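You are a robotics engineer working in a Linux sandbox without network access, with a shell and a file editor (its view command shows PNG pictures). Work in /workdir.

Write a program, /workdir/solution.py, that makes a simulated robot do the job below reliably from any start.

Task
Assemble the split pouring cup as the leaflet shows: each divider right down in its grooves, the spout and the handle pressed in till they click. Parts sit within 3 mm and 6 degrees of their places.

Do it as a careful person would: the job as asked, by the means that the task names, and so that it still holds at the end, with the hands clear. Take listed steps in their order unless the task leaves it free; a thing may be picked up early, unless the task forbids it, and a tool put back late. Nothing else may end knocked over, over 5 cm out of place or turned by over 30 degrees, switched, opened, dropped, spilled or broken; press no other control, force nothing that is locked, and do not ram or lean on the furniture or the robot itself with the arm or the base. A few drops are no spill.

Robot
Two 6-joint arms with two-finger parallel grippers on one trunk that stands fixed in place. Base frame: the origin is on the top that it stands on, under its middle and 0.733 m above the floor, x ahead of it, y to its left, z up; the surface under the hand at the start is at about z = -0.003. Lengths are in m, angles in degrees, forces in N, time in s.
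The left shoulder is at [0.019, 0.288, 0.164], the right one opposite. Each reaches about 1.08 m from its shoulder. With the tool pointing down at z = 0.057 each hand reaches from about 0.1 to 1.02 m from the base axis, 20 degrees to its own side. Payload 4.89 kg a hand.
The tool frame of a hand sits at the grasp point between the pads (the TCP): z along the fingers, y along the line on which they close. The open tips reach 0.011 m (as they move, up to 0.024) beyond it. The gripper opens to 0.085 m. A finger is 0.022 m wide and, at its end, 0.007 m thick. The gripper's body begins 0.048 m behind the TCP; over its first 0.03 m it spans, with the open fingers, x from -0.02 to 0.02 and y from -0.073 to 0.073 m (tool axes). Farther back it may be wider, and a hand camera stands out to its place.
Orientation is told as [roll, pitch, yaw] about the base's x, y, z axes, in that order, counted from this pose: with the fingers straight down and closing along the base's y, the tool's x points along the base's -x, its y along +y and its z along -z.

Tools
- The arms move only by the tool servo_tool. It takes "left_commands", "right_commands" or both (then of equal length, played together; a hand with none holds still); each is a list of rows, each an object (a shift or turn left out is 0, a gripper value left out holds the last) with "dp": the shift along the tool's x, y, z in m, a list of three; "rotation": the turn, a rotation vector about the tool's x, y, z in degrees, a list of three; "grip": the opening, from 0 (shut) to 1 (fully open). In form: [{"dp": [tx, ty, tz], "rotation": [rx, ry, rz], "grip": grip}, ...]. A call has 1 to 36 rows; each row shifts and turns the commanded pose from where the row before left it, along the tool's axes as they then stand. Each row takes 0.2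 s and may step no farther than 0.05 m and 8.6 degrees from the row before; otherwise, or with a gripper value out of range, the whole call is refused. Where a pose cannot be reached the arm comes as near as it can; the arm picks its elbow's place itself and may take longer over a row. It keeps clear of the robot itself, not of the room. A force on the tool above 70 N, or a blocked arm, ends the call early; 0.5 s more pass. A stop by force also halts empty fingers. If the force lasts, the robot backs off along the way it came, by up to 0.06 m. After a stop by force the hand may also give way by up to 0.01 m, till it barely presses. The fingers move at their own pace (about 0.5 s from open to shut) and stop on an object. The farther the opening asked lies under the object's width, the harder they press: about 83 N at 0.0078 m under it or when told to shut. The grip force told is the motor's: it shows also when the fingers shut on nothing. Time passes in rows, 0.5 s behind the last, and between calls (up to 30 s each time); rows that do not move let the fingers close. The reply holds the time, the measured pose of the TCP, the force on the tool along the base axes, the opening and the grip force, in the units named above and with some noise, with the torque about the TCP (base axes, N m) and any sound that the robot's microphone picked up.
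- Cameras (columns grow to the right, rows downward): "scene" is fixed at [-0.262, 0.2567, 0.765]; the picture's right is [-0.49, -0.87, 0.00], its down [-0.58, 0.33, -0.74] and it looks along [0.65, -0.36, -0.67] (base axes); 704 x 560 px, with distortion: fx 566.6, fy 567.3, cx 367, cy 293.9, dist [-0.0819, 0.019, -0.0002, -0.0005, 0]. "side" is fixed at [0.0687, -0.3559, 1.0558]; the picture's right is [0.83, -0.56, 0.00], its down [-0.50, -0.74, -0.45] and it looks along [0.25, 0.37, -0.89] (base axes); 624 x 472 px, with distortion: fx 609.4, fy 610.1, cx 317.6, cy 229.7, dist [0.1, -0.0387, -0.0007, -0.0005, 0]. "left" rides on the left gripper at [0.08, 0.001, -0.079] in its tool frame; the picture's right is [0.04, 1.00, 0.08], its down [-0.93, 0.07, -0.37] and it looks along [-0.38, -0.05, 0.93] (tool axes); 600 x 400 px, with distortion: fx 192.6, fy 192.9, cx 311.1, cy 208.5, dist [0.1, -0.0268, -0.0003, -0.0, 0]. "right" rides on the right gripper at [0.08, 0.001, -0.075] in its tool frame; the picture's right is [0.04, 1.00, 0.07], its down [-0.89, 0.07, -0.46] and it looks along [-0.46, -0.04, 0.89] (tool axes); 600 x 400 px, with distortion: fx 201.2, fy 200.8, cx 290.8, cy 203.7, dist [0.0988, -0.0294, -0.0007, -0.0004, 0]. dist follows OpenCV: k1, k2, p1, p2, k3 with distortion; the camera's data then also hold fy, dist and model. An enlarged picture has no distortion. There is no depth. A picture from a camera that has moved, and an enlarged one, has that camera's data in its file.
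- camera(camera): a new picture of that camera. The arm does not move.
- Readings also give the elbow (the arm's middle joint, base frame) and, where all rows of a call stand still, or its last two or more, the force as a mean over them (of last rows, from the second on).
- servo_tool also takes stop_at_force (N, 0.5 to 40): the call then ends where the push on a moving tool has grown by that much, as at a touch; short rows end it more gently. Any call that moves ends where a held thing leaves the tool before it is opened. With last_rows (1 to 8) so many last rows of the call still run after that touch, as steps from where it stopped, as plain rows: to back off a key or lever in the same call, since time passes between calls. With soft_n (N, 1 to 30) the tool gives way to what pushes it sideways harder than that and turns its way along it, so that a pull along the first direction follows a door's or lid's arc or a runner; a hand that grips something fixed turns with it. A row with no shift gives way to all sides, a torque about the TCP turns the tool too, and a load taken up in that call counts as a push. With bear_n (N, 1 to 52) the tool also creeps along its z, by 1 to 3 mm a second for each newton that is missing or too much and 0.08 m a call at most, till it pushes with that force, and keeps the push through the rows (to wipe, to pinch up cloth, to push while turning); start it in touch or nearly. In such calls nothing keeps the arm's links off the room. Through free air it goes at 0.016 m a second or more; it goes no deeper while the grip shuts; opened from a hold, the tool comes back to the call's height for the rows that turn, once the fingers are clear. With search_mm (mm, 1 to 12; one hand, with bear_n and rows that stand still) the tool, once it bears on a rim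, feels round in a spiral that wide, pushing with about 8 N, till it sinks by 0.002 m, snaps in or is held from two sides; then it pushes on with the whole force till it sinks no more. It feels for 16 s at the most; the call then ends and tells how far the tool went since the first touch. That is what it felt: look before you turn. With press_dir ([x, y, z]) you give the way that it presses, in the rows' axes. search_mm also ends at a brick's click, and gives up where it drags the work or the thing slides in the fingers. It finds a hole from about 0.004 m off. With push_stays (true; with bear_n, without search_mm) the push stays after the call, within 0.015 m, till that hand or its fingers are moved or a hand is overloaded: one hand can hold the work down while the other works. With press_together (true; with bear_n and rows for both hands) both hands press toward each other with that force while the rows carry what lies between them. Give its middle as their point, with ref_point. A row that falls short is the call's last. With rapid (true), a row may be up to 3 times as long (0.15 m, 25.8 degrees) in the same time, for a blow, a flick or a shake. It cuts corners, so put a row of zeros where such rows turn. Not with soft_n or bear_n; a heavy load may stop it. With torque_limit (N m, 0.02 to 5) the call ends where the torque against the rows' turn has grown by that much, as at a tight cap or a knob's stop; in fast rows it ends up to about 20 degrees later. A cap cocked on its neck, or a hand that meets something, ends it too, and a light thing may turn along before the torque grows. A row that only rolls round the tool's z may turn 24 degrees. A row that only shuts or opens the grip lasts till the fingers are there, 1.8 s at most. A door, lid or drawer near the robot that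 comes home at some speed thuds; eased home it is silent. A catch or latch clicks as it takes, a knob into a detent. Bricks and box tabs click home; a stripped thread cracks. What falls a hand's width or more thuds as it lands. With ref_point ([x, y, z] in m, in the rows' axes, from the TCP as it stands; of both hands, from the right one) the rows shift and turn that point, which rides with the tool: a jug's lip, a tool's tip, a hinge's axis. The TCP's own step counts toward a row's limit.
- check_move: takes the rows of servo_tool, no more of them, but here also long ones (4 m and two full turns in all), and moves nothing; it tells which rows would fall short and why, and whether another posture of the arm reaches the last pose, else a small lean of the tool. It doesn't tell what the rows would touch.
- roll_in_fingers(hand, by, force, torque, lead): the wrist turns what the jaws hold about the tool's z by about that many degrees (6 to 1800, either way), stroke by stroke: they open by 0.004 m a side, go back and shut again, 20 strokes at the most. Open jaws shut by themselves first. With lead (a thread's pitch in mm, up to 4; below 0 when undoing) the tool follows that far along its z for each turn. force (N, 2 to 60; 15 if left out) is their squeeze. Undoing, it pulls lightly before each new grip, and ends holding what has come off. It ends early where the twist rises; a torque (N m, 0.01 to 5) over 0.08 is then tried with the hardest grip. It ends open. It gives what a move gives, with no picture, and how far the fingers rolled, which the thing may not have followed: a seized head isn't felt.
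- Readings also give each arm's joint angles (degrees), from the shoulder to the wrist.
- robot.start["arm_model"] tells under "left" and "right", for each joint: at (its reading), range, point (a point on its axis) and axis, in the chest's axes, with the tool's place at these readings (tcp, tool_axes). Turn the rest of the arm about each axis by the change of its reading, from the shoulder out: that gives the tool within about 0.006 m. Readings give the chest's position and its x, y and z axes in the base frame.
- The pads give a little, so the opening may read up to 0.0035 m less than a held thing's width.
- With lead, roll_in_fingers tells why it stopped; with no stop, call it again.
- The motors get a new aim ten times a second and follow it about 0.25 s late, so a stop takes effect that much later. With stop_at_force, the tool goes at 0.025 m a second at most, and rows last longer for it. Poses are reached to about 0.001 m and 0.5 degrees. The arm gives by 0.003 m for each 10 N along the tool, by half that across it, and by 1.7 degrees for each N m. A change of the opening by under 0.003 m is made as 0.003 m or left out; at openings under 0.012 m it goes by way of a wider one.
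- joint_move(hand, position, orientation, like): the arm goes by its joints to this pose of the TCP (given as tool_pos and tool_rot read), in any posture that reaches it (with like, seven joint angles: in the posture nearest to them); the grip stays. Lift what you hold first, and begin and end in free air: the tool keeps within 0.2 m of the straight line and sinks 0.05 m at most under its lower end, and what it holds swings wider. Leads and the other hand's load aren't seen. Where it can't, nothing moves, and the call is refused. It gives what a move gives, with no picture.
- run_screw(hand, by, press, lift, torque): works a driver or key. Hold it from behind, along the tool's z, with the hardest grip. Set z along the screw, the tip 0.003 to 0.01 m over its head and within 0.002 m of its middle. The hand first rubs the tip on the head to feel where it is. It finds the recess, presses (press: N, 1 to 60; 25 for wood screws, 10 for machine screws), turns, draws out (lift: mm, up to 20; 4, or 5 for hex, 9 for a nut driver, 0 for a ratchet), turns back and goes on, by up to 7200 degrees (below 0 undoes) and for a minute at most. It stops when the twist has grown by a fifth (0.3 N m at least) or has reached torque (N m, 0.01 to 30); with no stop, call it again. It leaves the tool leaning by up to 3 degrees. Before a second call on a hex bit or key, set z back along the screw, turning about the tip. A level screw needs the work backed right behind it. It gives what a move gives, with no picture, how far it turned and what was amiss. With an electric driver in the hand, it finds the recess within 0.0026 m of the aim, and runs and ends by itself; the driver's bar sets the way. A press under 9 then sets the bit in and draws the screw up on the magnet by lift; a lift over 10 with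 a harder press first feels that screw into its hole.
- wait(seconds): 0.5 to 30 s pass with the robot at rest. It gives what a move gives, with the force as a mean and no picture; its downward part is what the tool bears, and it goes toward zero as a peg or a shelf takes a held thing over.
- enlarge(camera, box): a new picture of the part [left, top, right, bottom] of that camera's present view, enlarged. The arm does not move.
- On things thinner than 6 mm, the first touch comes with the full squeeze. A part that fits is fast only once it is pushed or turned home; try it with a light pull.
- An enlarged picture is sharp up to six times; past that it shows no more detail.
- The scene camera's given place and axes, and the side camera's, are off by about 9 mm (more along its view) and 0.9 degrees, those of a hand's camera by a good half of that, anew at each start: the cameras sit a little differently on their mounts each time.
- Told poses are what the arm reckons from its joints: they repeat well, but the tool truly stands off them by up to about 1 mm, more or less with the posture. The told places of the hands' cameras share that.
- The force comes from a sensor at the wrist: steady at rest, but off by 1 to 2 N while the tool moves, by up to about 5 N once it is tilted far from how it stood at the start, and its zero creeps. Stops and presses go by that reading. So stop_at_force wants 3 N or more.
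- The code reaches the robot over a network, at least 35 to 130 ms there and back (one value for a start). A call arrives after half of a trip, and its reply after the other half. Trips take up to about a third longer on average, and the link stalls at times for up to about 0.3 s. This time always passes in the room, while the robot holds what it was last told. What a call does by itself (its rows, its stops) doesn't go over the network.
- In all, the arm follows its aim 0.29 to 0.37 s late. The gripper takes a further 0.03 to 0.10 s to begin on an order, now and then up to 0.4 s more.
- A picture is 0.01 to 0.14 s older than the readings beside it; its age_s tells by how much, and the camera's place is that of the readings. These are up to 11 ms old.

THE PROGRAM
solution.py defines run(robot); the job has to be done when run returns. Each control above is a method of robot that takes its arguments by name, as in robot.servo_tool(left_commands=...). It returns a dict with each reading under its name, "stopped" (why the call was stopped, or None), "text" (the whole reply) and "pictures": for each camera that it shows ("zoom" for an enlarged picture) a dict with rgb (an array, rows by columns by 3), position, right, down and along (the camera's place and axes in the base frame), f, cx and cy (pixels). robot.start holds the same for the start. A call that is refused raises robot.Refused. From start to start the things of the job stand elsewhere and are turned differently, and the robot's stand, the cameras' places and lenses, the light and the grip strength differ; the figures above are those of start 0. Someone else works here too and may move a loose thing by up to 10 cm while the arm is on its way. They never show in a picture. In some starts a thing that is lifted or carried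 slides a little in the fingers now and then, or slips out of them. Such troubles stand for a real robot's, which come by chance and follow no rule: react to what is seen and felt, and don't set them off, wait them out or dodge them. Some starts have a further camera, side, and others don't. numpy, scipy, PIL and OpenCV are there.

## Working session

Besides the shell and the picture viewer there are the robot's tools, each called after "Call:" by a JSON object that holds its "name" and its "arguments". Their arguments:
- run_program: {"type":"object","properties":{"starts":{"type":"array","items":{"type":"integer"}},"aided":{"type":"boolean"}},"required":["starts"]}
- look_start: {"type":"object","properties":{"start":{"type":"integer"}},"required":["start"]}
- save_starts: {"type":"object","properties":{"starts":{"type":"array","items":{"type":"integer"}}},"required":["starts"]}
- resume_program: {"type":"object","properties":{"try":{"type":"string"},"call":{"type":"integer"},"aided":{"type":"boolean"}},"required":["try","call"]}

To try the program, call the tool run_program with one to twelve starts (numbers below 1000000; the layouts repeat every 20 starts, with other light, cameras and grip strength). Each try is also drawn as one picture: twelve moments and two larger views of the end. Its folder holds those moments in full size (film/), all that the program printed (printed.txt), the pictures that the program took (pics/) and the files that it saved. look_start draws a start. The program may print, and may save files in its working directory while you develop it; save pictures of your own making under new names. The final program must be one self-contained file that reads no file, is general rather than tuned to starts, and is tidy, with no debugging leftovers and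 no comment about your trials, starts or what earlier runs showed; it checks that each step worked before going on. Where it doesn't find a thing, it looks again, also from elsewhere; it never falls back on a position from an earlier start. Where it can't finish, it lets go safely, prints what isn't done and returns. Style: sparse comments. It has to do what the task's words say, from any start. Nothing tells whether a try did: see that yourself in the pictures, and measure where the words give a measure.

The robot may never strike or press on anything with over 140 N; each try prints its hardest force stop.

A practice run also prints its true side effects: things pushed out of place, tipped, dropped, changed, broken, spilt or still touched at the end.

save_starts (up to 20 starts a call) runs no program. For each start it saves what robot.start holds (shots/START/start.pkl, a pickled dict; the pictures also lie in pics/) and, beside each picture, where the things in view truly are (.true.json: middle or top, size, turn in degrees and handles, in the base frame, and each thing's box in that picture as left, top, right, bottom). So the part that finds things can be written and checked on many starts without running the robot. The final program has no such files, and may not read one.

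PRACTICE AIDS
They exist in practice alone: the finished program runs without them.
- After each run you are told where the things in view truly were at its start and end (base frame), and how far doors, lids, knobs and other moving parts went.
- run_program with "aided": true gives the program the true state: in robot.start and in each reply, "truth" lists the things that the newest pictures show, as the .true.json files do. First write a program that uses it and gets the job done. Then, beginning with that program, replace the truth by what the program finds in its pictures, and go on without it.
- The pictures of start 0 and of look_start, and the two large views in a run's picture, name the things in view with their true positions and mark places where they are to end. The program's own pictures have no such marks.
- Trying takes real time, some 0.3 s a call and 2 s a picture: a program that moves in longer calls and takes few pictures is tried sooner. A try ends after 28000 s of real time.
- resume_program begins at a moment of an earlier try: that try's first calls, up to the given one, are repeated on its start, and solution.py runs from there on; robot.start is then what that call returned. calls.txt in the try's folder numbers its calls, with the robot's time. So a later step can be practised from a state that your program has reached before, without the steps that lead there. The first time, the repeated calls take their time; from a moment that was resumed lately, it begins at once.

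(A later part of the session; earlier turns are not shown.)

```bash
cd /workdir && cat src/p6_job.py
```

```text
# ---------------------------------------------------------------- the bench
# The board's frame lies on the board under the cup, with x toward the leaflet.

BOARD_FRONT, BOARD_BACK, BOARD_SIDE = -190, 135, 410
ELBOW_BEYOND_BASE, ELBOW_BEYOND_CUP = 80, 590


class Bench:
    """What is known of the things on the board, and the ways to look at them."""

    def __init__(self, rig):
        self.rig, self.hands = rig, rig.hands
        self.cup, self.board, self.scale, self.yaw = None, None, 1.0, 0.0
        self.seated, self.overview, self.visited = [], [], []

    def rest(self, *hands):
        goals = {}
        for hand in hands:
            at = place(pose(hand.base, self.yaw * Z), (330, -150 * hand.side, 420))
            if norm(at - hand.pose[:3, 3]) > 10:
                goals[hand] = [tool_pose(at, self.yaw - 60 * hand.side)]
        if goals:
            self.rig.move(goals, leeway=100)

    def aloft(self, tool, load=np.zeros((0, 3))):
        """The tool pose at the height where it and its load (in the tool's frame) clear all that is on the board."""
        points = place(tool, np.vstack(gripper_shape(0) + gripper_shape(85) + [load]))
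        return pose((self.cup[2, 3] + 40 - points[:, 2].min()) * Z) @ tool

    def effort(self, hand, *tools):
        """What speaks against these tool poses: the leaflet and wall behind, a wall beside, the wrist's range."""
        room = max(ELBOW_BEYOND_BASE, ELBOW_BEYOND_CUP - abs(place(inv(self.board), hand.base)[1]))
        costs = []
        for tool in tools:
            x, _, z = place(inv(self.board) @ tool, np.vstack(gripper_shape(40))).T
            elbow = hand.elbow(tool)
            if elbow is None or (x > BOARD_BACK + np.clip(0.6 * z, 10, 170)).any():
                return np.inf
            costs.append(10 * max(hand.side * elbow @ self.board[:3, 1] - room, 0)
                         + 10 * (abs(hand.yaw_and_lean(tool)[0] + 40 * hand.side) / 100) ** 4
                         + norm((tool[:3, 3] - hand.base)[:2]) / 10)
        return max(costs)

    def spot_cup(self):
        """Looks down on the table, from one place after another, for the cup's rim."""
        self.rig.move({hand: [pose(max(345 - hand.pose[2, 3], 0) * Z) @ hand.pose] for hand in self.hands}, opening=85)
        for x, y in ((340, 170), (280, 260), (390, 200)):
            self.rig.move({hand: [hand.looking_from((x, hand.side * y, 435), 0, 15)] for hand in self.hands})
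            rings = []
            for hand in self.hands:
                middle = np.array([x, hand.side * (y - 110), BOARD_THICKNESS + CUP_HEIGHT])
                rings.append(find_ring(hand.look([middle], 200), middle, 200, 1.0))
            yield from (centre for score, centre, _ in cheapest(rings)[::-1] if score > 0.5)

    def survey_cup(self):
        """Views the cup from all sides with both hands, which also calibrates their cameras."""
        for middle in self.spot_cup():
            views, rings = [], []
            for hand in self.hands:
                self.rest(self.rig.other(hand))
                for yaw, pitch, back, rise in ((0, 22, 10, 200), (60, 0, 60, 150), (0, -22, 110, 125),
                                               (-90, 0, 80, 160), (-135, -15, 230, 200)):
                    yaw *= hand.side
                    hand.move(hand.looking_from(middle - back * toward(yaw) + rise * Z, yaw, pitch))
                    view = hand.look(middle + 70 * toward(np.arange(0, 360, 30)), 12 if views else 25)
                    ring = find_ring(view, middle, 30, 0.5)
                    if ring[0] > 0.55:
                        middle = middle if views else ring[1]
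                        views.append(view)
                        rings.append(ring)
            if all(sum(view.hand is hand for view in views) >= 4 for hand in self.hands):
                cup, self.scale, share = calibrate(self.hands, views, rings)
                log('cup', cup[:3, 3], heading(cup[:3, 0]), self.scale, share, len(views), self.hands[0].offset)
                if share > 0.55:
                    return self.take_bearings(cup, views)
        raise Trouble("the cup wasn't found")

    def take_bearings(self, cup, views):
        self.cup, self.yaw = cup, wrap(2 * heading(cup[:3, 0])) / 2
        self.board = pose(cup[:3, 3] - self.scale * CUP_HEIGHT * Z, self.yaw * Z)
        ring = place(self.board, 100 * toward(np.arange(0, 360, 3)))
        for hand in self.hands:
            colours = [view.colours(view.project(ring)) for view in views if view.hand is hand]
            hand.white = np.nanmedian(np.vstack(colours), 0)
        dev_state(self)

    def cup_pieces(self):
        return [place(self.cup, self.scale * piece) for piece in CUP_SHAPE]

    def seated_pieces(self, only=None):
        return [place(self.cup @ seat, piece) for kind, seat in self.seated if only in (None, kind)
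                for piece in kind.shape]

    def watch(self, watcher, points):
        """Two slanting views of the points and the cup."""
        yaws = [self.yaw - watcher.side * yaw for yaw in (112, 158)]
        yaws.sort(key=lambda yaw: abs(yaw - watcher.yaw_and_lean(watcher.pose)[0]))
        middle = np.maximum(points.mean(0), (-np.inf, -np.inf, self.cup[2, 3]))
        views = []
        for yaw in yaws:
            post = watcher.looking_from(middle - 240 * toward(yaw) + 195 * Z, yaw, -15)
            watcher.move(post, opening=85, leeway=60)
            views.append(watcher.look(np.vstack([points, place(self.cup, CUP_POINTS)]), 12))
        watcher.move(pose(-80 * toward(yaws[1])) @ watcher.pose, leeway=60)
        return views

    def refit_cup(self, views, pieces, turning):
        """Takes the cup's pose anew from these views, in which the pieces hide some of it."""
        pieces = [np.maximum(piece, (-np.inf, -np.inf, self.cup[2, 3] - 5)) for piece in pieces + self.seated_pieces()]
        views = [view.hiding(pieces) for view in views]
        cup, matches = fit_cup(views, self.cup, self.scale, (2.2, 1.5, 0.8), turning=False)
        if turning:
            turn = find_cup_turn(views, [cup] * 2, [self.scale] * 2, np.arange(-25, 25, 0.5))
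            cup, matches = fit_cup(views, cup @ pose(turn=turn * Z), self.scale, (1.5, 0.8))
        log('cup moved', (inv(self.cup) @ cup)[:3, 3], turn_of(inv(self.cup) @ cup)[2], np.array([m.share(cup, self.scale) for m in matches]))
        if min(m.share(cup, self.scale) for m in matches) < 0.5:
            raise CupMoved("the cup isn't where it was")
        self.cup = cup

    def scan(self):
        self.overview, self.visited = [], []
        for places in ((340, -70), (210, -210), (70, -340)):
            self.rig.move({hand: [hand.looking_from(place(self.board, (0, y, 385)), self.yaw, 18)]
                           for hand, y in zip(self.hands, places)}, opening=85)
            self.overview += [hand.look() for hand in self.hands]

    def sightings(self, kind):
        """(Middle, top) of what looks like a loose part of this kind, the likeliest first."""
        axes = (np.arange(BOARD_FRONT - 60, BOARD_BACK, 4), np.arange(-BOARD_SIDE - 40, BOARD_SIDE + 40, 4),
                np.arange(-BOARD_THICKNESS, 130, 4))
        grid = place(self.board, np.stack(np.meshgrid(*axes, indexing="ij"), -1))
        known = self.seated_pieces(kind) if kind.colour else self.cup_pieces() + self.seated_pieces()
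        ranked = []
        for weight, middle, top in spot_parts([view.hiding(known, 1) for view in self.overview], kind, grid):
            x, y, z = place(inv(self.board), middle)
            on_board = BOARD_FRONT < x < BOARD_BACK - 15 and abs(y) < BOARD_SIDE
            in_cup = np.hypot(x, y) < RIM_IN and z > CUP_HEIGHT / 2
            if all(norm((middle - point)[:2]) > 30 for point in self.visited):
                ranked.append((-weight * (20 if in_cup else 1 if on_board else 0.1), middle, top))
        log('lumps', kind.name, [(int(-w), *place(inv(self.board), m).round().astype(int)) for w, m, _ in cheapest(ranked)[:5]])
        return [sighting[1:] for sighting in cheapest(ranked)[:4]]

    def close_ups(self, middle, top):
        above = np.append(middle[:2], max(self.board[2, 3] + 235, top + 125))
        plans = []
        for hand, turn in itertools.product(self.hands, (0, 50, 130)):
            yaw = self.yaw - hand.side * turn
            tools = [hand.looking_from(above - 65 * toward(yaw) + aside * toward(yaw + 90 * hand.side), yaw)
                     for aside in (-95, 85)]
            plans.append((self.effort(hand, *tools) + turn / 2, hand, tools))
        for effort, hand, tools in cheapest(plans):
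            if effort < 400:
                self.rest(self.rig.other(hand))
                if self.rig.can_move({hand: tools}):
                    views = []
                    for tool in tools:
                        hand.move(tool, opening=85)
                        views.append(hand.look([middle], 80))
                    return views
        return []

    def examine(self, kind, middle, top):
        views = self.close_ups(middle, top)
        if not views:
            return None
        tune_colour(views, kind)
        views = [view.hiding(self.seated_pieces(kind), 1) for view in views]
        floor = self.board[2, 3] + STAND_HEIGHT
        frame, shares = locate_part(views, kind, standing_guesses(kind, middle), floor)
        dev_fit('find', views, kind, frame, shares, self.board)
        if shares.mean() < 0.65 or angle_between(frame[:3, 2], Z) > 8:
            floor = -np.inf
            frame, shares = locate_part(views, kind, [frame] + lying_guesses(kind, middle))
            dev_fit('find', views, kind, frame, shares, self.board)
        return Find(frame, floor, views) if shares.mean() > 0.45 else None

    def find(self, kind):
        for again in range(2):
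            if again or not self.overview:
                self.scan()
            on_cup = [(place(self.cup, 15 * Z), self.cup[2, 3] + 90)] if again else []
            for middle, top in self.sightings(kind) + on_cup:
                found = self.examine(kind, middle, top)
                if found:
                    self.visited.append(middle)
                    return found
        raise Lost(f"no {kind.name} was found")

    def obstacles(self, kind, found):
        x, y, _ = place(inv(self.board) @ found.frame, kind.middle)
        around = place(self.board, box(x + np.arange(-150, 150, 4), y + np.arange(-150, 150, 4), np.arange(8, 100, 4)))
        known = self.cup_pieces() + self.seated_pieces()
        views = [view.hiding(known) for view in self.overview + found.views]
        return np.vstack([spot_obstacles(views, placed(found.frame, kind.shape), around), filled(known, 4)])


# ---------------------------------------------------------------- the job

class Job:
    def __init__(self, robot):
        self.rig = Rig(robot)
        self.bench = Bench(self.rig)
        self.missed = []

    def seatings(self, hand, kind, held, seat):
        """(Effort, seat) for each way round that the part may go in."""
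        seats = [seat, seat @ pose(turn=180 * Z)] if kind.is_divider else [seat]
        return cheapest((self.bench.effort(hand, self.bench.cup @ way @ inv(held)), way) for way in seats)

    def meetings(self, giver, kind, held, width):
        """(Effort, the part's pose, the other hand's grip) for each way to hand the part over."""
        options = []
        for grip in kind.grips:
            giving, taking = inv(held)[:3, 2], grip.tool[:3, 2]
            angle = angle_between(giving, taking)
            fingers = place(inv(held @ grip.tool), gripper_points(round(width)))
            if not 60 < angle < 170 or clashes(fingers, grip.width, grip.opening, 2):
                continue
            up, left = -unit(giving + taking), giver.side * unit(taking - giving)
            upright = inv(from_axes(kind.middle, left, up))
            for yaw in (0, -30, 30):
                frame = self.bench.board @ pose((50, 0, 240), yaw * Z) @ upright
                effort = (self.bench.effort(giver, frame @ inv(held))
                          + self.bench.effort(self.rig.other(giver), frame @ grip.tool @ pose(-70 * Z)))
                options.append((effort + grip.cost + (angle + abs(yaw)) / 4, frame, grip))
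        return cheapest(options)

    def grasps(self, kind, found, seat):
        """(Cost, hand, grip, tool pose) for the ways to take the part as it lies."""
        bench, standing = self.bench, np.isfinite(found.floor)
        obstacles = np.zeros((0, 3)) if standing else bench.obstacles(kind, found)
        ground = min(bench.board[2, 3], place(found.frame, kind.corners)[:, 2].min())
        options = []
        for grip in kind.grips + ([] if standing else kind.spare_grips):
            tool, tips = found.frame @ grip.tool, tip_reach(grip.width) * Z
            slant = angle_between(tool[:3, 2], -Z)
            if slant < 4:
                tool = tool_pose(place(tool, tips) + tips, heading(-tool[:3, 0]))
            lowest = place(tool, np.vstack(gripper_shape(grip.width) + gripper_shape(grip.opening)))[:, 2].min()
            if slant < 65 and lowest > ground - (2 if slant < 4 else 0):
                met = clashes(place(inv(tool), obstacles), grip.width, grip.opening, 1.5)
                tried = sum(np.abs((tool - old)[:3] * (10, 10, 20, 1)).max() < 5 for old in self.missed)
                options.append((grip.cost + slant + 20 * np.sqrt(met) + 80 * tried, grip, tool))
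        plans = []
        for (cost, grip, tool), hand in itertools.product(cheapest(options)[:40], self.rig.hands):
            held = inv(grip.tool)
            sequels = (self.seatings(hand, kind, held, seat) if grip in kind.grips
                       else self.meetings(hand, kind, held, grip.width))
            if sequels:
                cost += sequels[0][0] + bench.effort(hand, tool, bench.aloft(tool, place(held, kind.corners)))
                plans.append((cost, hand, grip, tool))
        return [plan for plan in cheapest(plans) if plan[0] < 600]

    def close_on(self, hand, grip, tool, ground=-np.inf):
        """Moves in along the fingers and grips. Tips that have to go right down feel for the ground."""
        sink = tip_reach(grip.width) - tip_reach(hand.opening)
        hand.settle(tool @ pose(-18 * Z))
        if place(tool, tip_reach(grip.width) * Z)[2] < ground + 1.5:
            touched = hand.move(tool @ pose((sink + 5) * Z), step=1.2, touch=4)
            beyond = (inv(tool) @ hand.pose)[2, 3] - sink
            log('ground', touched, beyond, sink)
            if not touched or beyond < -1.8:
                raise Trouble("the finger tips didn't get down beside the part")
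            hand.move(tool @ pose(beyond * Z))
        elif hand.move(tool, step=3, touch=6) and (inv(tool) @ hand.pose)[2, 3] < -2.5:
            raise Trouble("the fingers met something on their way")
        hand.grip(0 if grip.width < 50 else grip.width - 4)
        log('gripped', hand.name, hand.opening, grip.width, hand.force, hand.reading('grasp_force'))
        if abs(hand.opening - grip.width) > 1.1 + grip.width / 25:
            raise Trouble("the grip missed")

    def pick_up(self, kind, seat):
        """Finds such a part and lifts it: (the hand, its grip)."""
        found = self.bench.find(kind)
        for cost, hand, grip, tool in self.grasps(kind, found, seat)[:12]:
            near, load = tool @ pose(-35 * Z), place(inv(tool) @ found.frame, kind.corners)
            way = [max(self.bench.aloft(near), near, key=height), near]
            self.bench.rest(self.rig.other(hand))
            log('plan', cost, hand.name, grip in kind.grips, grip.width, grip.cost, place(grip.tool, tip_reach(grip.width) * Z), grip.tool[:3, 2], hand.yaw_and_lean(tool))
            if self.rig.can_move({hand: way + [tool, self.bench.aloft(tool, load)]}):
                break
        else:
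            raise Lost(f"the {kind.name} can't be gripped where it lies")
        hand.move(*way, opening=grip.opening)
        view = hand.look(place(found.frame, kind.corners), 10)
        dev_fit('pre', [view], kind, found.frame, match_part(view, kind, found.frame, 3, found.floor).share(found.frame, within=2), self.bench.board)
        if match_part(view, kind, found.frame, 3, found.floor).share(found.frame, within=2) < 0.25:
            raise Trouble(f"the {kind.name} has moved")
        self.missed += [tool, tool @ pose(turn=180 * Z)]
        self.close_on(hand, grip, tool, place(found.frame, kind.corners)[:, 2].min() + 1)
        held = inv(hand.pose) @ found.frame
        if hand.move(pose(25 * Z) @ tool, step=5, touch=12):
            raise Trouble(f"the {kind.name} sticks")
        self.missed.clear()
        hand.holding = Hold(kind, held)
        self.lift(hand)
        return hand, grip

    def lift(self, hand):
        load = [place(hand.holding.held, hand.holding.kind.corners)] if hand.holding else []
        goal = self.bench.aloft(hand.pose, *load)
        if height(goal) > height(hand.pose) + 2:
            hand.move(goal, step=25)

    def hand_over(self, giver):
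        taker, (kind, held) = self.rig.other(giver), giver.holding
        for effort, frame, grip in self.meetings(giver, kind, held, giver.opening)[:12]:
            posts = [frame @ grip.tool @ pose((0, aside, -90)) for aside in (-55, 55)]
            log('meeting', effort, giver.yaw_and_lean(frame @ inv(held)), taker.yaw_and_lean(frame @ grip.tool))
            if effort < 500 and self.rig.can_move({giver: [frame @ inv(held)], taker: posts + [frame @ grip.tool]}):
                break
        else:
            raise Trouble("the hands can't meet")
        giver.move(frame @ inv(held), step=25)
        views = []
        for post in posts:
            taker.move(post, opening=85)
            views.append(taker.look(place(frame, kind.corners), 20))
        views.append(giver.look(place(frame, kind.corners), 15))
        frame, shares = locate_part(views, kind, [giver.pose @ held])
        dev_fit('meet', views, kind, frame, shares, giver.pose @ held)
        if shares.mean() < 0.35:
            raise Trouble(f"the {kind.name} isn't seen in the hand")
        taker.move(frame @ grip.tool @ pose(-45 * Z), step=20, opening=grip.opening)
        self.close_on(taker, grip, frame @ grip.tool)
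        taker.holding, giver.holding = Hold(kind, inv(taker.pose) @ frame), None
        giver.grip(giver.opening + 12)
        giver.move(giver.pose @ pose(-60 * Z), step=12)
        giver.move(pose(80 * (Z + giver.side * self.bench.board[:3, 1])) @ giver.pose)
        self.bench.rest(giver)
        return taker

    def measure_held(self, hand, turning):
        """The other hand views the held part together with the cup, so that its own errors cancel."""
        kind, held = hand.holding
        for turns in ((0,), (0, -25, 25), (0, -50, -25, 25, 50)):
            views = self.bench.watch(self.rig.other(hand), place(hand.pose @ held, kind.corners))
            tips = hand.pose @ pose(18 * Z)
            guesses = [tips @ pose(turn=turn * Y) @ inv(tips) @ hand.pose @ held for turn in turns]
            frame, shares = locate_part(views, kind, guesses)
            dev_fit('held', views, kind, frame, shares, hand.pose @ held)
            log('   askew', min(angle_between(frame[:3, 1], s * hand.pose[:3, 1]) for s in (-1, 1)))
            if shares.min() > 0.45:
                hand.holding = Hold(kind, inv(hand.pose) @ frame)
                return self.bench.refit_cup(views, placed(frame, kind.shape), turning)
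        raise Trouble(f"the {kind.name} isn't seen in the hand")

    def push_home(self, hand, kind, home):
        """Pushes down step by step till the part clicks or stands firm."""
        start, idle = hand.pose, hand.force[2]
        for depth in np.arange(2.5, kind.depth + 20, 2.5):
            limit = 55 if not kind.is_divider else 25 if height(hand.pose) > height(home) + 1.5 else 10
            if self.rig.clicked or hand.force[2] - idle > limit:
                break
            hand.move(pose(-depth * Z) @ start, touch=30)
            log('  push', depth, (start - hand.pose)[2, 3], hand.force)
        hand.move(hand.pose)

    def put_in(self, hand, seat):
        bench, kind = self.bench, hand.holding.kind
        seat = self.seatings(hand, kind, hand.holding.held, seat)[0][1]

        def tool(rise, aside=0 * Z):
            return bench.cup @ seat @ pose(rise * Z + aside) @ inv(hand.holding.held)

        for aside in 1.5 * np.array([0 * Y, 0 * Y, Y, -Y, X, -X]):
            hand.move(bench.aloft(tool(0), place(hand.holding.held, kind.corners)))
            self.measure_held(hand, turning=True)
            hand.move(tool(kind.depth + 24))
            hand.settle(tool(kind.depth + 9))
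            self.measure_held(hand, turning=False)  # this low, the hand shades the sockets
            hand.settle(tool(kind.depth + 4, aside))
            hand.move(tool(-2, aside), step=2.5 if kind.is_divider else 1.5, touch=5)
            log('down', height(hand.pose) - height(tool(0)), hand.force)
            if height(hand.pose) < height(tool(kind.depth - 6)):
                break
            hand.move(pose(10 * Z) @ hand.pose, step=5)
        else:
            raise Trouble(f"the {kind.name} doesn't go in")
        self.push_home(hand, kind, tool(0))
        hand.holding = None
        hand.grip(hand.opening + 3.5)
        log('released', hand.opening, hand.force)
        hand.move(pose(10 * Z) @ hand.pose, step=3)
        hand.move(pose(20 * Z) @ hand.pose, step=5, opening=hand.opening + 4)
        hand.move(pose(90 * Z) @ hand.pose)

    def press_from_above(self, hand, kind, seat, rise):
        home = tool_pose(place(self.bench.cup @ seat, kind.crown) + tip_reach(0) * Z, self.bench.yaw)
        hand.move(pose((rise + 60) * Z) @ home, pose((rise + 10) * Z) @ home, step=25, opening=0)
        hand.move(pose(-2 * Z) @ home, step=2, touch=5)
        self.push_home(hand, kind, home)
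        hand.move(pose(100 * Z) @ hand.pose, step=25)

    def rise_in_seat(self, watcher, kind, seat):
        """How far above its end position the part stands in its seat; None if it isn't there."""
        bench = self.bench
        views = bench.watch(watcher, place(bench.cup @ seat, kind.corners))
        bench.refit_cup(views, placed(bench.cup @ seat, kind.shape), turning=kind.is_divider)
        goal = bench.cup @ seat
        floor = bench.cup[2, 3] - 3 if kind.colour else -np.inf
        frame, shares = locate_part(views, kind, [goal], floor)
        dev_fit('seated', views, kind, frame, shares, goal)
        offset = place(inv(goal) @ frame, kind.crown) - kind.crown
        log('   crown', offset)
        near = norm(offset[:2]) < (3 if kind.is_divider else 7) and norm(turn_of(inv(goal) @ frame)) < 12
        return offset[2] if near and shares.mean() > 0.35 else None

    def set_down(self, hand):
        """Lays what the hand holds on the free board in front of the cup."""
        bench, (kind, held) = self.bench, hand.holding
        bench.rest(self.rig.other(hand))
        load = place(held, kind.corners)
        tool = tool_pose((0, 0, 0), bench.yaw)
        tool = bench.aloft(pose(place(bench.board, -125 * X) - place(tool, load.mean(0))) @ tool, load)
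        drop = place(tool, load)[:, 2].min() - bench.board[2, 3]
        hand.move(tool)
        hand.move(pose(-(drop + 8) * Z) @ tool, step=4, touch=4)
        hand.holding = None
        hand.grip(hand.opening + 20)
        self.lift(hand)

    def clear_hands(self):
        """Leaves both hands empty and out of the way."""
        for hand in self.rig.hands:
            if not hand.holding or hand.opening < 1 or hand.reading("grasp_force") < 5:
                hand.holding = None
                hand.grip(hand.opening + 6)
                hand.move(hand.pose @ pose(-30 * Z), step=10, leeway=30)
        for hand in sorted(self.rig.hands, key=lambda hand: bool(hand.holding)):
            self.lift(hand)
            if hand.holding:
                self.set_down(hand)
            self.bench.rest(hand)

    def recover(self, trouble):
        self.clear_hands()
        self.bench.overview = []
        if isinstance(trouble, CupMoved):
            self.bench.survey_cup()

    def install(self, kind, seat):
        hand, pushed, trouble = None, False, None
        for _ in range(12):
            try:
                if trouble:
                    trouble = self.recover(trouble)
                rise = self.rise_in_seat(self.rig.other(hand), kind, seat) if hand else None
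                if rise is None:
                    hand, pushed, self.rig.clicked = None, False, False
                    hand, grip = self.pick_up(kind, seat)
                    if grip not in kind.grips:
                        hand = self.hand_over(hand)
                    dev_drop(self, hand, seat)
                    self.put_in(hand, seat)
                elif rise > 2 or not (pushed or self.rig.clicked):
                    self.rig.clicked = False
                    self.press_from_above(hand, kind, seat, rise)
                else:
                    return self.bench.seated.append((kind, seat))
                pushed = True
            except Trouble as new:
                trouble = new
                print(f"{kind.name}: {trouble}")
                log('TROUBLE', trouble)
        raise Lost(f"the {kind.name} didn't stay in its place")

    def withdraw(self):
        for _ in range(3):
            try:
                return self.clear_hands()
            except (Trouble, self.rig.robot.Refused) as trouble:
                print(f"While withdrawing: {trouble}")


def run(robot):
    job = Job(dev_robot(robot))
    bench = job.bench
    try:
        bench.survey_cup()
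        for kind, seat in dev_steps(leaflet_steps(bench.scale)):
            job.install(kind, seat)
        print("The cup is assembled.")
    except (Trouble, Lost, robot.Refused) as trouble:
        undone = [kind.name for kind, _ in leaflet_steps(1)[len(bench.seated):]]
        print(f"Stopped: {trouble}. Not in place: {', '.join(undone)}.")
        log('LOST', trouble)
    if bench.cup is not None:
        job.withdraw()
```

```bash
cd /workdir && cat src/dev.py src/devrun.py src/devexp.py mkdrop.py off.py lg.sh last.py show.py showcup.py hm.py ed.py t6.py; ls runs
```

```text
import pickle as _pickle, time as _time
np.set_printoptions(precision=2, suppress=True, linewidth=200, legacy='1.25')
_clock = [0]
def log(*a):
    with open('log.txt', 'a') as f:
        print(f'[{_clock[0]}]', *[round(float(x), 3) if isinstance(x, (float, np.floating)) else x for x in a], file=f)
class Recorder:
    def __init__(self, robot):
        self.robot, self.start, self.Refused = robot, robot.start, robot.Refused
        self.file = open('record.pkl', 'wb'); self.dump('start', {}, dict(robot.start, pictures={}))
    def dump(self, name, kw, reply):
        reply = dict(reply, pictures={c: dict(p, rgb=cv2.imencode('.png', p['rgb'])[1]) for c, p in reply.get('pictures', {}).items()})
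        _pickle.dump((name, kw, reply), self.file); self.file.flush()
    def __getattr__(self, name):
        def call(**kw):
            reply = getattr(self.robot, name)(**kw); _clock[0] += 1
            self.dump(name, kw, reply)
            extra = [l for l in reply['text'].split('\n') if not l.startswith(('left_', 'right_', 'left j', 'right j', 'chest', 'time_s', 'taken')) and 'cx and cy' not in l and 'in reach' not in l and 'as much as was asked' not in l and 'mean' not in l and 'stops so far' not in l]
            if extra: log('   >>', reply.get('time_s'), extra)
            return reply
        return call
_fits = []
def _hand(h): return dict(offset=h.offset, camera_error=h.camera_error, mount=h.mount, name=h.name, side=h.side, white=h.white)
def dev_state(job):
    _pickle.dump(dict(cup=job.cup, scale=job.scale, yaw=job.yaw, board=job.board, hands={h.name: _hand(h) for h in job.hands}), open('cal.pkl', 'wb'))
def dev_fit(tag, views, kind, frame, shares, ref):
    e = inv(ref) @ frame
    log(tag, kind.name, views[0].hand.name, np.array(shares), 'd', (place(e, kind.middle) - (0 if tag in ('find', 'pre') else kind.middle)).round(1), 'r', turn_of(e).round(1))
    _fits.append(dict(tag=tag, name=kind.name, frame=frame, ref=ref, shares=shares, calls=[v.call for v in views], hidden=[np.packbits(v.hidden > 0) for v in views]))
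    _pickle.dump(_fits, open('fits.pkl', 'wb'))
_view_init = View.__init__
def _init(self, *a):
    _view_init(self, *a); self.call = _clock[0]
View.__init__ = _init
dev_robot = Recorder
def dev_steps(steps): return steps
def dev_drop(job, hand, seat): pass
dev_robot = Recorder
def dev_steps(steps): return steps
def dev_drop(job, hand, seat): pass
def run(robot):
    job = Job(Recorder(robot)); b = job.bench; b.survey_cup()
    kind, seat = leaflet_steps(b.scale)[0]
    for _ in range(4):
        try:
            hand, grip = job.pick_up(kind, seat)
            load = place(hand.holding.held, kind.corners)
            t = b.aloft(tool_pose(place(b.board, (-125, -30, 0)), b.yaw), load); hand.move(t, step=25)
            drop = place(t, load)[:, 2].min() - b.board[2, 3]
            hand.move(pose(-(drop - 3) * Z) @ t @ pose(turn=10 * X), step=20); hand.holding = None; hand.grip(40); job.lift(hand)
            break
        except Trouble as e:
            log('TROUBLE', e); job.recover(e)
    job.clear_hands(); b.overview = []
    found = b.find(kind)
    def again(found):
        m = place(found.frame, kind.middle); views = b.close_ups(m, m[2])
        fr, sh = locate_part(views, kind, [found.frame] + [found.frame @ kind.nudge(np.array([0, 0, 0, 0, a, 0])) for a in (-30, 30)])
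        dev_fit('again', views, kind, fr, sh, found.frame)
        return Find(fr, -np.inf, views)
    hand = found.views[0].hand
    def flat_tool(found, x, z=36):
        fr = found.frame; p = place(fr, b.scale * np.array([x, 0, z])); p[2] = b.board[2, 3]
        return min((tool_pose(p, heading(fr[:3, 2]) + a) for a in (90, -90)), key=lambda t: b.effort(hand, t))
    t = tool_pose(place(b.board, (-125, 110, 0)), b.yaw)
    hand.move(pose(130 * Z) @ t)
    for o in (85, 80, 76, 72, 66, 40, 0):
        hand.move(pose((tip_reach(o) + 7) * Z) @ t, step=20); hand.grip(o)
        hand.move(pose((tip_reach(o) - 5) * Z) @ t, step=1.2, touch=4)
        log('touch', o, hand.opening, height(hand.pose) - height(t), tip_reach(hand.opening), hand.force)
    hand.move(pose(130 * Z) @ t)
    w = b.scale * CUP_DEPTH
    for pre, sq in ((0.5, 2.5), (2, 2.5), (4, 2.5), (2, 6), (4, 6)):
        try:
            t = min((flat_tool(found, x) for x in (-28, 28)), key=lambda t: place(inv(b.board), t[:3, 3])[0])
            b.rest(job.rig.other(hand))
            hand.move(pose(130 * Z) @ t, pose(40 * Z) @ t, opening=85); hand.settle(pose(18 * Z) @ t)
            hand.move(pose(5 * Z) @ t, step=1.2, touch=4); g = height(hand.pose) - tip_reach(hand.opening) - height(t)
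            hand.move(pose((g + tip_reach(w) - pre) * Z) @ t)
            hand.grip(w + 2); log('near', hand.opening, hand.reading('grasp_force'), hand.force)
            hand.grip(w - sq); log('PINCH', pre, sq, w, hand.opening, hand.reading('grasp_force'), hand.force)
            hand.move(pose((g + tip_reach(w) + 6) * Z) @ t, step=3); log('  up', hand.opening, hand.reading('grasp_force'), hand.force)
            hand.move(pose((g + tip_reach(w) + 1) * Z) @ t, step=3)
        except Trouble as e: log('TROUBLE', e)
        hand.grip(85); hand.move(pose(130 * Z) @ t); found = again(found)
    for o, pre, dy, turn in ((40, 2, 30, 30), (0, 2, -30, -30), (40, 5, 30, 30)):
        t = flat_tool(found, 0); b.rest(job.rig.other(hand))
        hand.move(pose(130 * Z) @ t, pose(36 * Z) @ t, opening=o, step=25); hand.move(pose(15 * Z) @ t, step=1.2, touch=4)
        s = pose(-pre * Z) @ hand.pose; hand.move(s); f0 = hand.force
        e = pose(dy * b.board[:3, 1]) @ s @ pose(turn=turn * Z); hand.move(e, step=3); log('DRAG', o, pre, f0, hand.force)
        hand.move(pose(130 * Z) @ e); found = again(Find(e @ inv(s) @ found.frame, 0, 0))
"""mkdrop.py 'steps expr' 'drop-prob dict' lo hi"""
import sys,os
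open('src/devdrop.py','w').write(f'''dev_robot = Recorder
_rng = np.random.default_rng(); _seen = []
def dev_steps(steps): return {sys.argv[1]}
def dev_drop(job, hand, seat):
    if any(seat is s for s in _seen): return
    _seen.append(seat); kind, held = hand.holding
    if _rng.random() >= ({sys.argv[2]}).get(kind.name[0], 0): return
    seat = job.seatings(hand, kind, held, seat)[0][1]
    route = hand.route([job.bench.aloft(job.bench.cup @ seat @ inv(held), place(held, kind.corners))], 25)
    t = _rng.uniform({sys.argv[3]}, {sys.argv[4]}); n = int(np.clip(round(t * (len(route) - 1)), 1, len(route) - 1))
    rows = rows_along(route[:n + 1]) + [{{}}]; rows[-2]['grip'] = (hand.opening + 8) / 85
    job.rig.servo(**{{hand.name + '_commands': rows}}); hand.aim = route[n]; hand.grip(0)
    raise Trouble(f"test drop at {{t:.2f}}")
''')
os.system('./mk.sh src/devdrop.py')
"""offline helpers: rebuild the views of a recorded fit"""
import pickle,os,types,glob,sys
for f in sorted(glob.glob('src/p[1-9]_*.py')): exec(open(f).read())
from mont import mont
np.set_printoptions(precision=2, suppress=True, linewidth=200, legacy='1.25')
def log(*a): pass
class Run:
    def __init__(s,run):
        s.name=run; s.__dict__.update(pickle.load(open(f'runs/{run}/cal.pkl','rb')))
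        s.hands={k:types.SimpleNamespace(**v) for k,v in s.hands.items()}
        s.R=[]
        with open(f'runs/{run}/record.pkl','rb') as f:
            while True:
                try: s.R.append(pickle.load(f))
                except EOFError: break
        s.fits=pickle.load(open(f'runs/{run}/fits.pkl','rb')) if os.path.exists(f'runs/{run}/fits.pkl') else []
        s.kinds={k.name:k for k,_ in leaflet_steps(s.scale)}
    def view(s,i):
        n,k,r=s.R[i]; p=dict(r['pictures']['zoom']); p['rgb']=cv2.imdecode(p['rgb'],1)
        return View(p,s.hands[k['camera']])
    def views(s,fit):
        V=[s.view(i) for i in fit['calls']]
        for v,h in zip(V,fit['hidden']): v.hidden=np.unpackbits(h)[:v.grey.size].reshape(v.grey.shape).astype(np.float32)
        return V
def bgr(v): return np.ascontiguousarray(v.rgb[...,::-1].clip(0,255).astype(np.uint8))
def overlay(v,k,f,reach=1,crop=None,floor=-1e9):
    im=bgr(v); im[v.hidden>0]=im[v.hidden>0]//4*3+np.array([40,0,40],np.uint8)
    for p in k.shape:
        cv2.polylines(im,[cv2.convexHull((v.project(place(f,p))*8).astype(np.int32))],True,(255,255,255),1,cv2.LINE_AA,3)
    m=match_part(v,k,f,reach,floor)
    for p,g in zip(m.pixels,m.gaps(f)): cv2.circle(im,tuple((p*8).astype(int)),8,(0,255,0) if abs(g)<0.6 else (0,0,255),-1,cv2.LINE_AA,3)
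    if crop:
        c=v.project(place(f,k.middle)); im=cv2.getRectSubPix(im,(crop,crop),tuple(map(float,np.clip(c,0,v.size-1))))
    return im
def grey3(a): return cv2.cvtColor((np.clip(a,0,1)*255).astype(np.uint8),cv2.COLOR_GRAY2BGR)
#!/bin/bash
# lg.sh RUN [from [to [extra exclude]]]
awk -v a=${2:-0} -v b=${3:-99999} '{n=substr($1,2)+0; if(n>=a&&n<=b) print}' runs/$1/log.txt | grep -vE "askew|crown|\['stops so far[^']*'\]|${4:-zzzz}" | sed 's/; the commanded pose is now the measured one//; s/(the readings are from after the stop)//; s/array//; s/  */ /g; s/ divider//' | grep -v "TROUBLE stopped" | cut -c1-150
import sys; from rec import load
R=load(sys.argv[1])
for a in (sys.argv[2:] or ['-1']):
    i=int(a)
    n,k,r=R[i]; print(i,n,{a:len(b) if isinstance(b,list) else b for a,b in k.items()})
    hands=[h for h in ('left','right') if h+'_commands' in k] or ['left','right']
    skip=[h for h in ('left','right') if h not in hands]
    print('   ',' | '.join(l for l in r['text'].split('\n') if not any(w in l for w in('chest','allow','grasp_f')) and not any(l.startswith(s) for s in skip))[:900])
"""show.py run call [run call ...]: the fit whose last view is that call"""
from off import *
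ims=[]; a=[x for x in sys.argv[1:] if x[0]!='-']
for run,call in zip(a[::2],a[1::2]):
    d=Run(run); f=[f for f in d.fits if f['calls'][-1]<=int(call)][-1]; k=d.kinds[f['name']]
    for v in d.views(f):
        ims.append(overlay(v,k,f['frame']))
        if '-l' in sys.argv: ims.append(grey3(likeness(v,k)))
n=len(f['calls'])*(2 if '-l' in sys.argv else 1)
mont(ims,'v/a.png',n,scale=min(1,2.6/n))
"""showcup.py run call ...: refit the cup in the views of that fit"""
from off import *
def cupviews(d,f):
    k=d.kinds[f['name']]; steps=leaflet_steps(d.scale)
    n=sum(1 for g in d.fits if g['tag']=='seated' and g['calls'][-1]<f['calls'][-1] and np.mean(g['shares'])>.35)
    pieces=placed(f['frame'],k.shape)+[place(d.cup@s,p) for kk,s in steps[:n] for p in kk.shape]
    pieces=[np.maximum(p,(-np.inf,-np.inf,d.cup[2,3]-5)) for p in pieces]
    return [v.hiding(pieces) for v in d.views(f)]
if __name__=='__main__':
    ims=[]; a=sys.argv[1:]
    for run,call in zip(a[::2],a[1::2]):
        d=Run(run); f=[f for f in d.fits if f['calls'][-1]<=int(call)][-1]
        V=cupviews(d,f)
        cup,M=fit_cup(V,d.cup,d.scale,(2.2,1.5,.8)); e=inv(d.cup)@cup; print(e[:3,3],turn_of(e)[2])
        for v,m in zip(V,M):
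            im=bgr(v); im[v.hidden>0]=im[v.hidden>0]//4*3+np.array([40,0,40],np.uint8)
            im=cv2.resize(im,None,fx=1.5,fy=1.5,interpolation=cv2.INTER_CUBIC)
            for p in v.project(place(cup,d.scale*CUP_POINTS)): cv2.circle(im,tuple(((p+.5)*12-4).astype(int)),8,(255,0,0),-1,cv2.LINE_AA,3)
            for p,g in zip(m.pixels,m.gaps(cup,d.scale)): cv2.circle(im,tuple(((p+.5)*12-4).astype(int)),10,(0,160,0) if abs(g)<0.6 else (0,0,255),-1,cv2.LINE_AA,3)
            ims.append(im)
    mont(ims,'v/a.png',2,scale=1)
from off import *
d=Run('013_start18'); f=[f for f in d.fits if f['calls'][-1]==111][-1]; k=d.kinds[f['name']]
ov=[i for i in range(90,106) if d.R[i][0]=='enlarge'][-6:]; print(ov)
V=[d.view(i) for i in ov]+d.views(f)
x,y,_=place(inv(d.board)@f['frame'],k.middle)
P=place(d.board,box(np.arange(-200,150,4),np.arange(-350,100,4),np.arange(8,100,4)))
known=[place(d.cup,d.scale*p) for p in CUP_SHAPE]
O=place(inv(d.board),spot_obstacles([v.hiding(known) for v in V],placed(f['frame'],k.shape),P))
H=np.zeros((88,113)); np.maximum.at(H,(((O[:,0]+201)/4).astype(int),((O[:,1]+351)/4).astype(int)),O[:,2])
im=cv2.resize(cv2.applyColorMap((H*2.5).astype(np.uint8),cv2.COLORMAP_TURBO),None,fx=5,fy=5,interpolation=cv2.INTER_NEAREST)
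mont([im]+[bgr(v) for v in V[1:6:2]],'v/a.png',2)
def sub(f,old,new):
    p=f'/workdir/src/{f}.py'; s=open(p).read()
    assert s.count(old)==1,(s.count(old),old)
    open(p,'w').write(s.replace(old,new))
def between(f,a,b,new):
    """replace from the start of a up to (not including) b"""
    p=f'/workdir/src/{f}.py'; s=open(p).read()
    assert s.count(a)==1,(s.count(a),a)
    i=s.index(a); j=s.index(b,i) if b else len(s)
    open(p,'w').write(s[:i]+new+s[j:])
from off import *
from showcup import cupviews
import time
for run,call in [('013_start3',246),('013_start3',292),('013_start3',431),('013_start35',280),('013_start35',64),('013_start35',158),('012_start35',341),('012_start35',352),('012_start35',361)]:
    d=Run(run); f=[f for f in d.fits if f['calls'][-1]<=int(call)][-1]
    if run=='013_start35': d.cup=pose((305.05,76.23,82.88),-13.44*Z)
    V=cupviews(d,f); t=time.time()
    cup,sh=track_cup(V,d.cup,d.scale,run[2]=='3'); e=inv(d.cup)@cup; print(run,call,e[:3,3],turn_of(e),round(sh,2),round(time.time()-t,1))
002_start0
003_start0
004_start9
005_start9
006_start9
007_start18
007_start5
008_start0
008_start1
008_start12
008_start16
008_start3
008_start30
008_start35
008_start57
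009_start35
009_start9
010_start0
010_start3
010_start35
010_start57
011_start9
012_start0
012_start3
012_start35
012_start57
013_start15
013_start18
013_start2
013_start3
013_start35
013_start5
014_start2
014_start9
```

View /workdir/start0/pics/000_side.png

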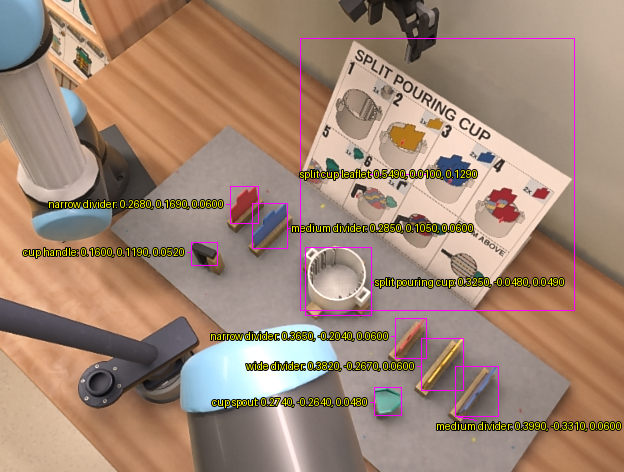

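```bash
cd /workdir && for r in 013_start15 013_start5; do echo == $r; ./lg.sh $r 0 9999 "push|lumps|pre |released" | head -90; done
```

```text
== 013_start15
[29] cup [304.7 75.88 82.62] -13.531 1.021 0.934 10 [-0.26 -0.3 -0.23]
[40] >> None ["right hand would fall short: row 8 (row 8: the arm would meet the robot's body; short by 0.01 m and 0.0 degrees; no clear posture reach
[41] >> None ["right hand would fall short: row 12, 13, 14, 15, 16 (row 12: the arm would meet the robot's body; short by 0.007 m and 5.0 degrees; ano
[43] >> None ['left hand would fall short: row 17 (row 17: the arm would meet the other arm; short by 0.02 m and 0.0 degrees; another posture of the a
[48] find wide left [0.9 0.86] d [ 0.2 -233.1 50.7] r [ 2. -0.3 0. ]
[48] plan 106.125 left True 2.45 0.0 [ 0. 0. 76.22] [ 0. 0. -1.] (-13.527555138081794, ([0., 0., 0.]))
[54] gripped left 2.4 2.45 [-0.1 0.2 1.1] 25.7
[62] held wide right [0.97 0.74] d [-1. -1. -0.] r [-1.7 0.2 0.1]
[62] cup moved [-0.53 0.27 -0.91] -0.065 [0.95 0.96]
[72] held wide right [0.7 0.93] d [0.4 0.6 0.1] r [-0. -0.1 0. ]
[72] cup moved [ 0.14 -0.17 0.18] -0.0 [0.95 0.96]
[74] down 1.554 [-0.5 0. 2. ]
[86] cup moved [-0.06 -0.1 0.5 ] -0.061 [0.94 0.95]
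[86] seated wide right [0.96 0.9 ] d [-0.1 0.1 0.5] r [-0. 0. -0.]
[92] find medium left [0.97 0.99] d [ 0.1 163.3 50.4] r [ 1.1 0. -0.1]
[92] plan 77.641 left True 2.45 0.0 [ 0. 0. 76.22] [ 0. 0. -1.] (-13.637307596131592, ([0., 0., 0.]))
[98] gripped left 2.4 2.45 [0.1 0.6 0.7] 25.1
[106] held medium right [0.93 0.97] d [-0.6 0.5 0.2] r [-1.1 -0.1 0.1]
[106] cup moved [ 0.07 -0.11 -0.2 ] -0.005 [0.92 0.96]
[114] held medium right [1. 0.87] d [-0.1 -0. 0. ] r [-0.2 0.1 -0.1]
[114] cup moved [-0.15 0.2 -0.32] -0.0 [0.95 0.96]
[116] down 1.417 [-0.9 1. 2. ]
[128] cup moved [ 1. -0.67 0.52] 1.103 [0.92 0.98]
[128] seated medium right [0.88 0.85] d [-0.6 -0.5 0.8] r [ 0.1 -0.1 -0.1]
[134] find medium left [0.91 0.99] d [ -0.3 -301.1 50.7] r [ 1.3 -0. -0.1]
[134] plan 112.399 left True 2.45 0.0 [ 0. 0. 76.22] [ 0. 0. -1.] (-13.654910778773711, ([ 0., 0., -0.]))
[141] gripped left 2.4 2.45 [0. 1.5 0.6] 25.7
[149] held medium right [0.89 0.77] d [-0.4 -1.1 -0.6] r [-1. 0. 0.]
[149] cup moved [-0.59 0.39 -0.74] -0.017 [0.95 0.95]
[159] held medium right [0.94 0.9 ] d [0.6 0.7 0.6] r [-0. -0.1 0.2]
[159] cup moved [ 0.42 -0.51 0.64] -0.0 [0.95 0.97]
[162] down 1.091 [-0.7 0. 2.1]
[174] cup moved [-1. 0.15 0.32] -0.545 [0.94 0.98]
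[174] seated medium right [0.93 0.9 ] d [-0.4 0. 0.7] r [ 0.5 -0.4 -0.5]
[180] find narrow left [0.83 0.98] d [ -0. -165.5 50.5] r [ -0.2 -2. 180. ]
[180] plan 97.397 left True 2.45 0.0 [ 0. 0. 76.22] [ 0. 0. -1.] (-13.544269055824515, ([ 0., 0., -0.]))
[188] gripped left 2.4 2.45 [0.2 1.4 1.9] 25.5
[196] held narrow right [0.97 1. ] d [0.4 0.7 0.2] r [ 1.1 -0.1 0.1]
[196] cup moved [ 0.08 -0.24 -0.32] -0.025 [0.88 0.96]
[204] held narrow right [0.99 0.91] d [ 0.1 0.2 -0.5] r [ 0.3 -0.1 -0.1]
[204] cup moved [-0.05 0.34 -0.48] 0.0 [0.96 0.96]
[207] down 1.073 [-1. 0.3 1.6]
[219] cup moved [1.12 0.27 0.77] 0.161 [0.92 0.98]
[219] seated narrow right [0.87 0.69] d [-0.6 0.2 0.6] r [ 0.6 -0.2 0. ]
[225] find narrow left [1. 0.99] d [ 0. 231.4 50.5] r [ 1.3 -0.1 -0. ]
[225] plan 79.822 left True 2.45 0.0 [ 0. 0. 76.22] [ 0. 0. -1.] (-13.565484642274129, ([0., 0., 0.]))
[234] gripped left 2.4 2.45 [0.1 1.8 1.5] 25.3
[242] held narrow right [0.96 0.73] d [-0.5 -0.9 0.2] r [-0.9 -0.2 0.3]
[242] cup moved [-0.11 0.07 -0.2 ] 0.178 [0.96 0.95]
[252] held narrow right [0.92 0.96] d [ 0.1 -0.2 -0.6] r [-0.2 0.2 -0.2]
[252] cup moved [-0.23 0.09 -0.38] 0.0 [0.9 0.94]
[254] down 0.674 [-0.9 0. 2.1]
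[266] cup moved [-0.48 -0.61 0.57] -0.169 [0.95 0.98]
[266] seated narrow right [0.97 0.86] d [-0.2 -0.1 0.8] r [ 0.2 -0.5 -0.4]
[268] >> None ['left hand would fall short: row 11 (row 11: the arm would meet the other arm; short by 0.026 m and 7.0 degrees; another posture of the
[273] find spout left [0.9 0.96] d [-106.6 -201.6 38.5] r [ 0.9 1.2 -40.2]
[273] plan 100.958 left True 38.686 0.0 [2.04 0. 4.72] [ 0. 0. -1.] (-53.726265095951874, ([0., 0., 0.]))
[279] gripped left 38.7 38.686 [-0.6 0.8 4.1] 30.4
[287] held spout right [1. 0.98] d [-0. -0.4 -0.4] r [-0. -0.4 -0.3]
[287] cup moved [-0.27 0.52 -0.35] -0.003 [0.97 0.97]
[297] held spout right [0.84 0.89] d [-0.2 0.4 0.1] r [ 2.1 -0.1 -1.3]
[297] cup moved [-0.13 0.37 0.01] 0.0 [0.87 0.79]
[301] down 2.535 [-0.5 1.1 2.5]
[304] >> 441.1 ['heard: snap']
[314] cup moved [ 0.42 -0.15 -0.03] 0.0 [0.85 0.91]
[314] seated spout right [0.93 0.92] d [-0. 0.2 0.6] r [0. 0.2 1.8]
[320] find handle left [0.78 0.84] d [-120.5 209.9 42.5] r [ -2.8 2. 105. ]
[321] plan 140.304 right True 15.209 0.0 [10.21 0. 2.13] [ 0. 0. -1.] (91.46407271203572, ([0., 0., 0.]))
[330] gripped right 15.6 15.209 [-0.3 -1. 0.3] 30.5
[338] held handle left [0.96 1. ] d [-0.2 -0.2 -0.2] r [-0.2 -0.3 1. ]
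[338] cup moved [-0.06 -0.67 0.17] -0.116 [0.83 0.9 ]
[345] held handle left [1. 0.98] d [-0.1 0.3 0.2] r [ 0.1 -0.1 -0.7]
[345] cup moved [0.14 0.11 0.31] -0.0 [0.72 0.7 ]
[348] down 1.625 [-0.6 -0.5 1.1]
[354] >> 514.4 ['heard: snap']
[364] cup moved [-0.05 0.45 0.08] -0.0 [0.88 0.89]
[364] seated handle left [0.86 0.86] d [-0. -0.1 0.4] r [0.1 0. 0.1]
== 013_start5
[29] cup [333.73 34.29 81.02] -13.824 1.011 0.926 10 [ 0.07 -0.01 -0.45]
[44] find wide right [0. 0.27] d [ 44.2 -504.1 180.7] r [91.1 9.2 8.9]
[44] find wide right [0. 0.48] d [ 38. -514.4 193.2] r [91.3 16.5 -9.5]
[49] find wide right [0.99 0.8 ] d [ -0.6 -231.1 50.6] r [ 1.4 0. -0. ]
[50] plan 115.255 left True 2.425 0.0 [ 0. 0. 75.37] [ 0. 0. -1.] (-13.85364686810783, ([0., 0., 0.]))
[58] gripped left 2.3 2.425 [ 0. 1. -0.3] 25.4
[66] held wide right [0.94 0.78] d [ 0.6 -0.2 -0.3] r [-1. -0.2 0.2]
[66] cup moved [-0.17 0.17 -0.25] -0.016 [0.93 0.97]
[73] held wide right [0.8 0.95] d [ 0.3 0.2 -0.2] r [-0. 0.1 -0. ]
[73] cup moved [ 0.09 -0.3 0.07] 0.0 [0.96 0.96]
[78] down 0.527 [0.7 1. 0.7]
[90] cup moved [ 0.41 -0.01 0.19] 0.046 [0.93 0.98]
[90] seated wide right [0.97 0.94] d [ 0.1 -0.3 0.6] r [ 0.2 -0. -0.1]
[96] find medium left [0.82 0.79] d [ -0.1 161.8 50.4] r [ 1.3 -0.2 -0. ]
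[96] plan 87.869 left True 2.425 0.0 [ 0. 0. 75.37] [ 0. 0. -1.] (-13.874393900822383, ([0., 0., 0.]))
[102] gripped left 2.3 2.425 [ 0.7 1.7 -0.3] 25.4
[110] held medium right [0.86 1. ] d [ 0.6 -0.3 -9.7] r [-0.9 0.4 0.2]
[110] cup moved [-0.46 0.18 -0.6 ] 0.05 [0.89 0.96]
[120] held medium right [0.95 0.92] d [ 0.5 -0.2 0.3] r [-0.5 -0. -0.1]
[120] cup moved [ 0.44 -0.09 0.54] 0.0 [0.95 0.95]
[124] down 0.78 [0.2 0.6 0.1]
[136] cup moved [-0.67 -0.15 0.16] 0.062 [0.94 0.97]
[136] seated medium right [0.9 0.78] d [-0.6 -0.1 0.5] r [ 0.3 -0. -0.1]
[142] find medium left [0.96 0.85] d [ -0.5 -297.7 50.4] r [ 1.5 -0.3 -0.1]
[143] plan 110.865 right True 2.425 15.0 [-2.2 0. 75.66] [-0.26 0. -0.97] (-13.683047744875012, ([ 1.51, 14.68, -0. ]))
[150] gripped right 2.3 2.425 [-0.4 -2.1 1.2] 24.1
[154] >> 217.1 ['left hand out of reach, approached as far as the arm can: row 5 (row 5: the arm would meet the other arm; short by 0.02 m and 4.0 deg
[154] TROUBLE an arm fell short of its aim
[158] >> 224.7 ['stopped in row 11 (right hand): the held thing left the tool']
[169] cup moved [ 0.41 -0.05 0.18] -0.126 [0.9 0.98]
[169] seated medium left [0.04 0.07] d [-5. -3. -2.3] r [-3.2 3.5 0.4]
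[184] find medium left [0. 0.01] d [-22.1 -1.6 62.6] r [ 0.9 -2.9 13.9]
[184] find medium left [0. 0.01] d [-25. 1.8 65.7] r [ -2.9 -12.8 22.2]
[189] find medium left [0. 0.15] d [-10.8 6.1 117.2] r [-0.1 -6.4 6.2]
[189] find medium left [0.01 0.19] d [-12.8 11.3 129.1] r [-3.9 -6.9 1.3]
[204] find medium left [0. 0.] d [-15. 0.3 10.5] r [-1.6 0.5 89.7]
[204] find medium left [0.01 0.14] d [-8.3 8.2 18.2] r [ -2.8 -10.7 65.2]
[209] find medium left [0. 0.2] d [-12.3 -4.7 124.4] r [ -8.2 -6.5 -14.9]
[209] find medium left [0. 0.23] d [-13.2 -6. 129.3] r [-12.2 -6.8 -19.1]
[214] find medium left [0. 0.13] d [-6.9 3. 97. ] r [-4.6 3.8 11.5]
[214] find medium left [0. 0.18] d [ -9.7 14.8 119. ] r [-5.5 -0.4 12. ]
[214] LOST no medium was found
```

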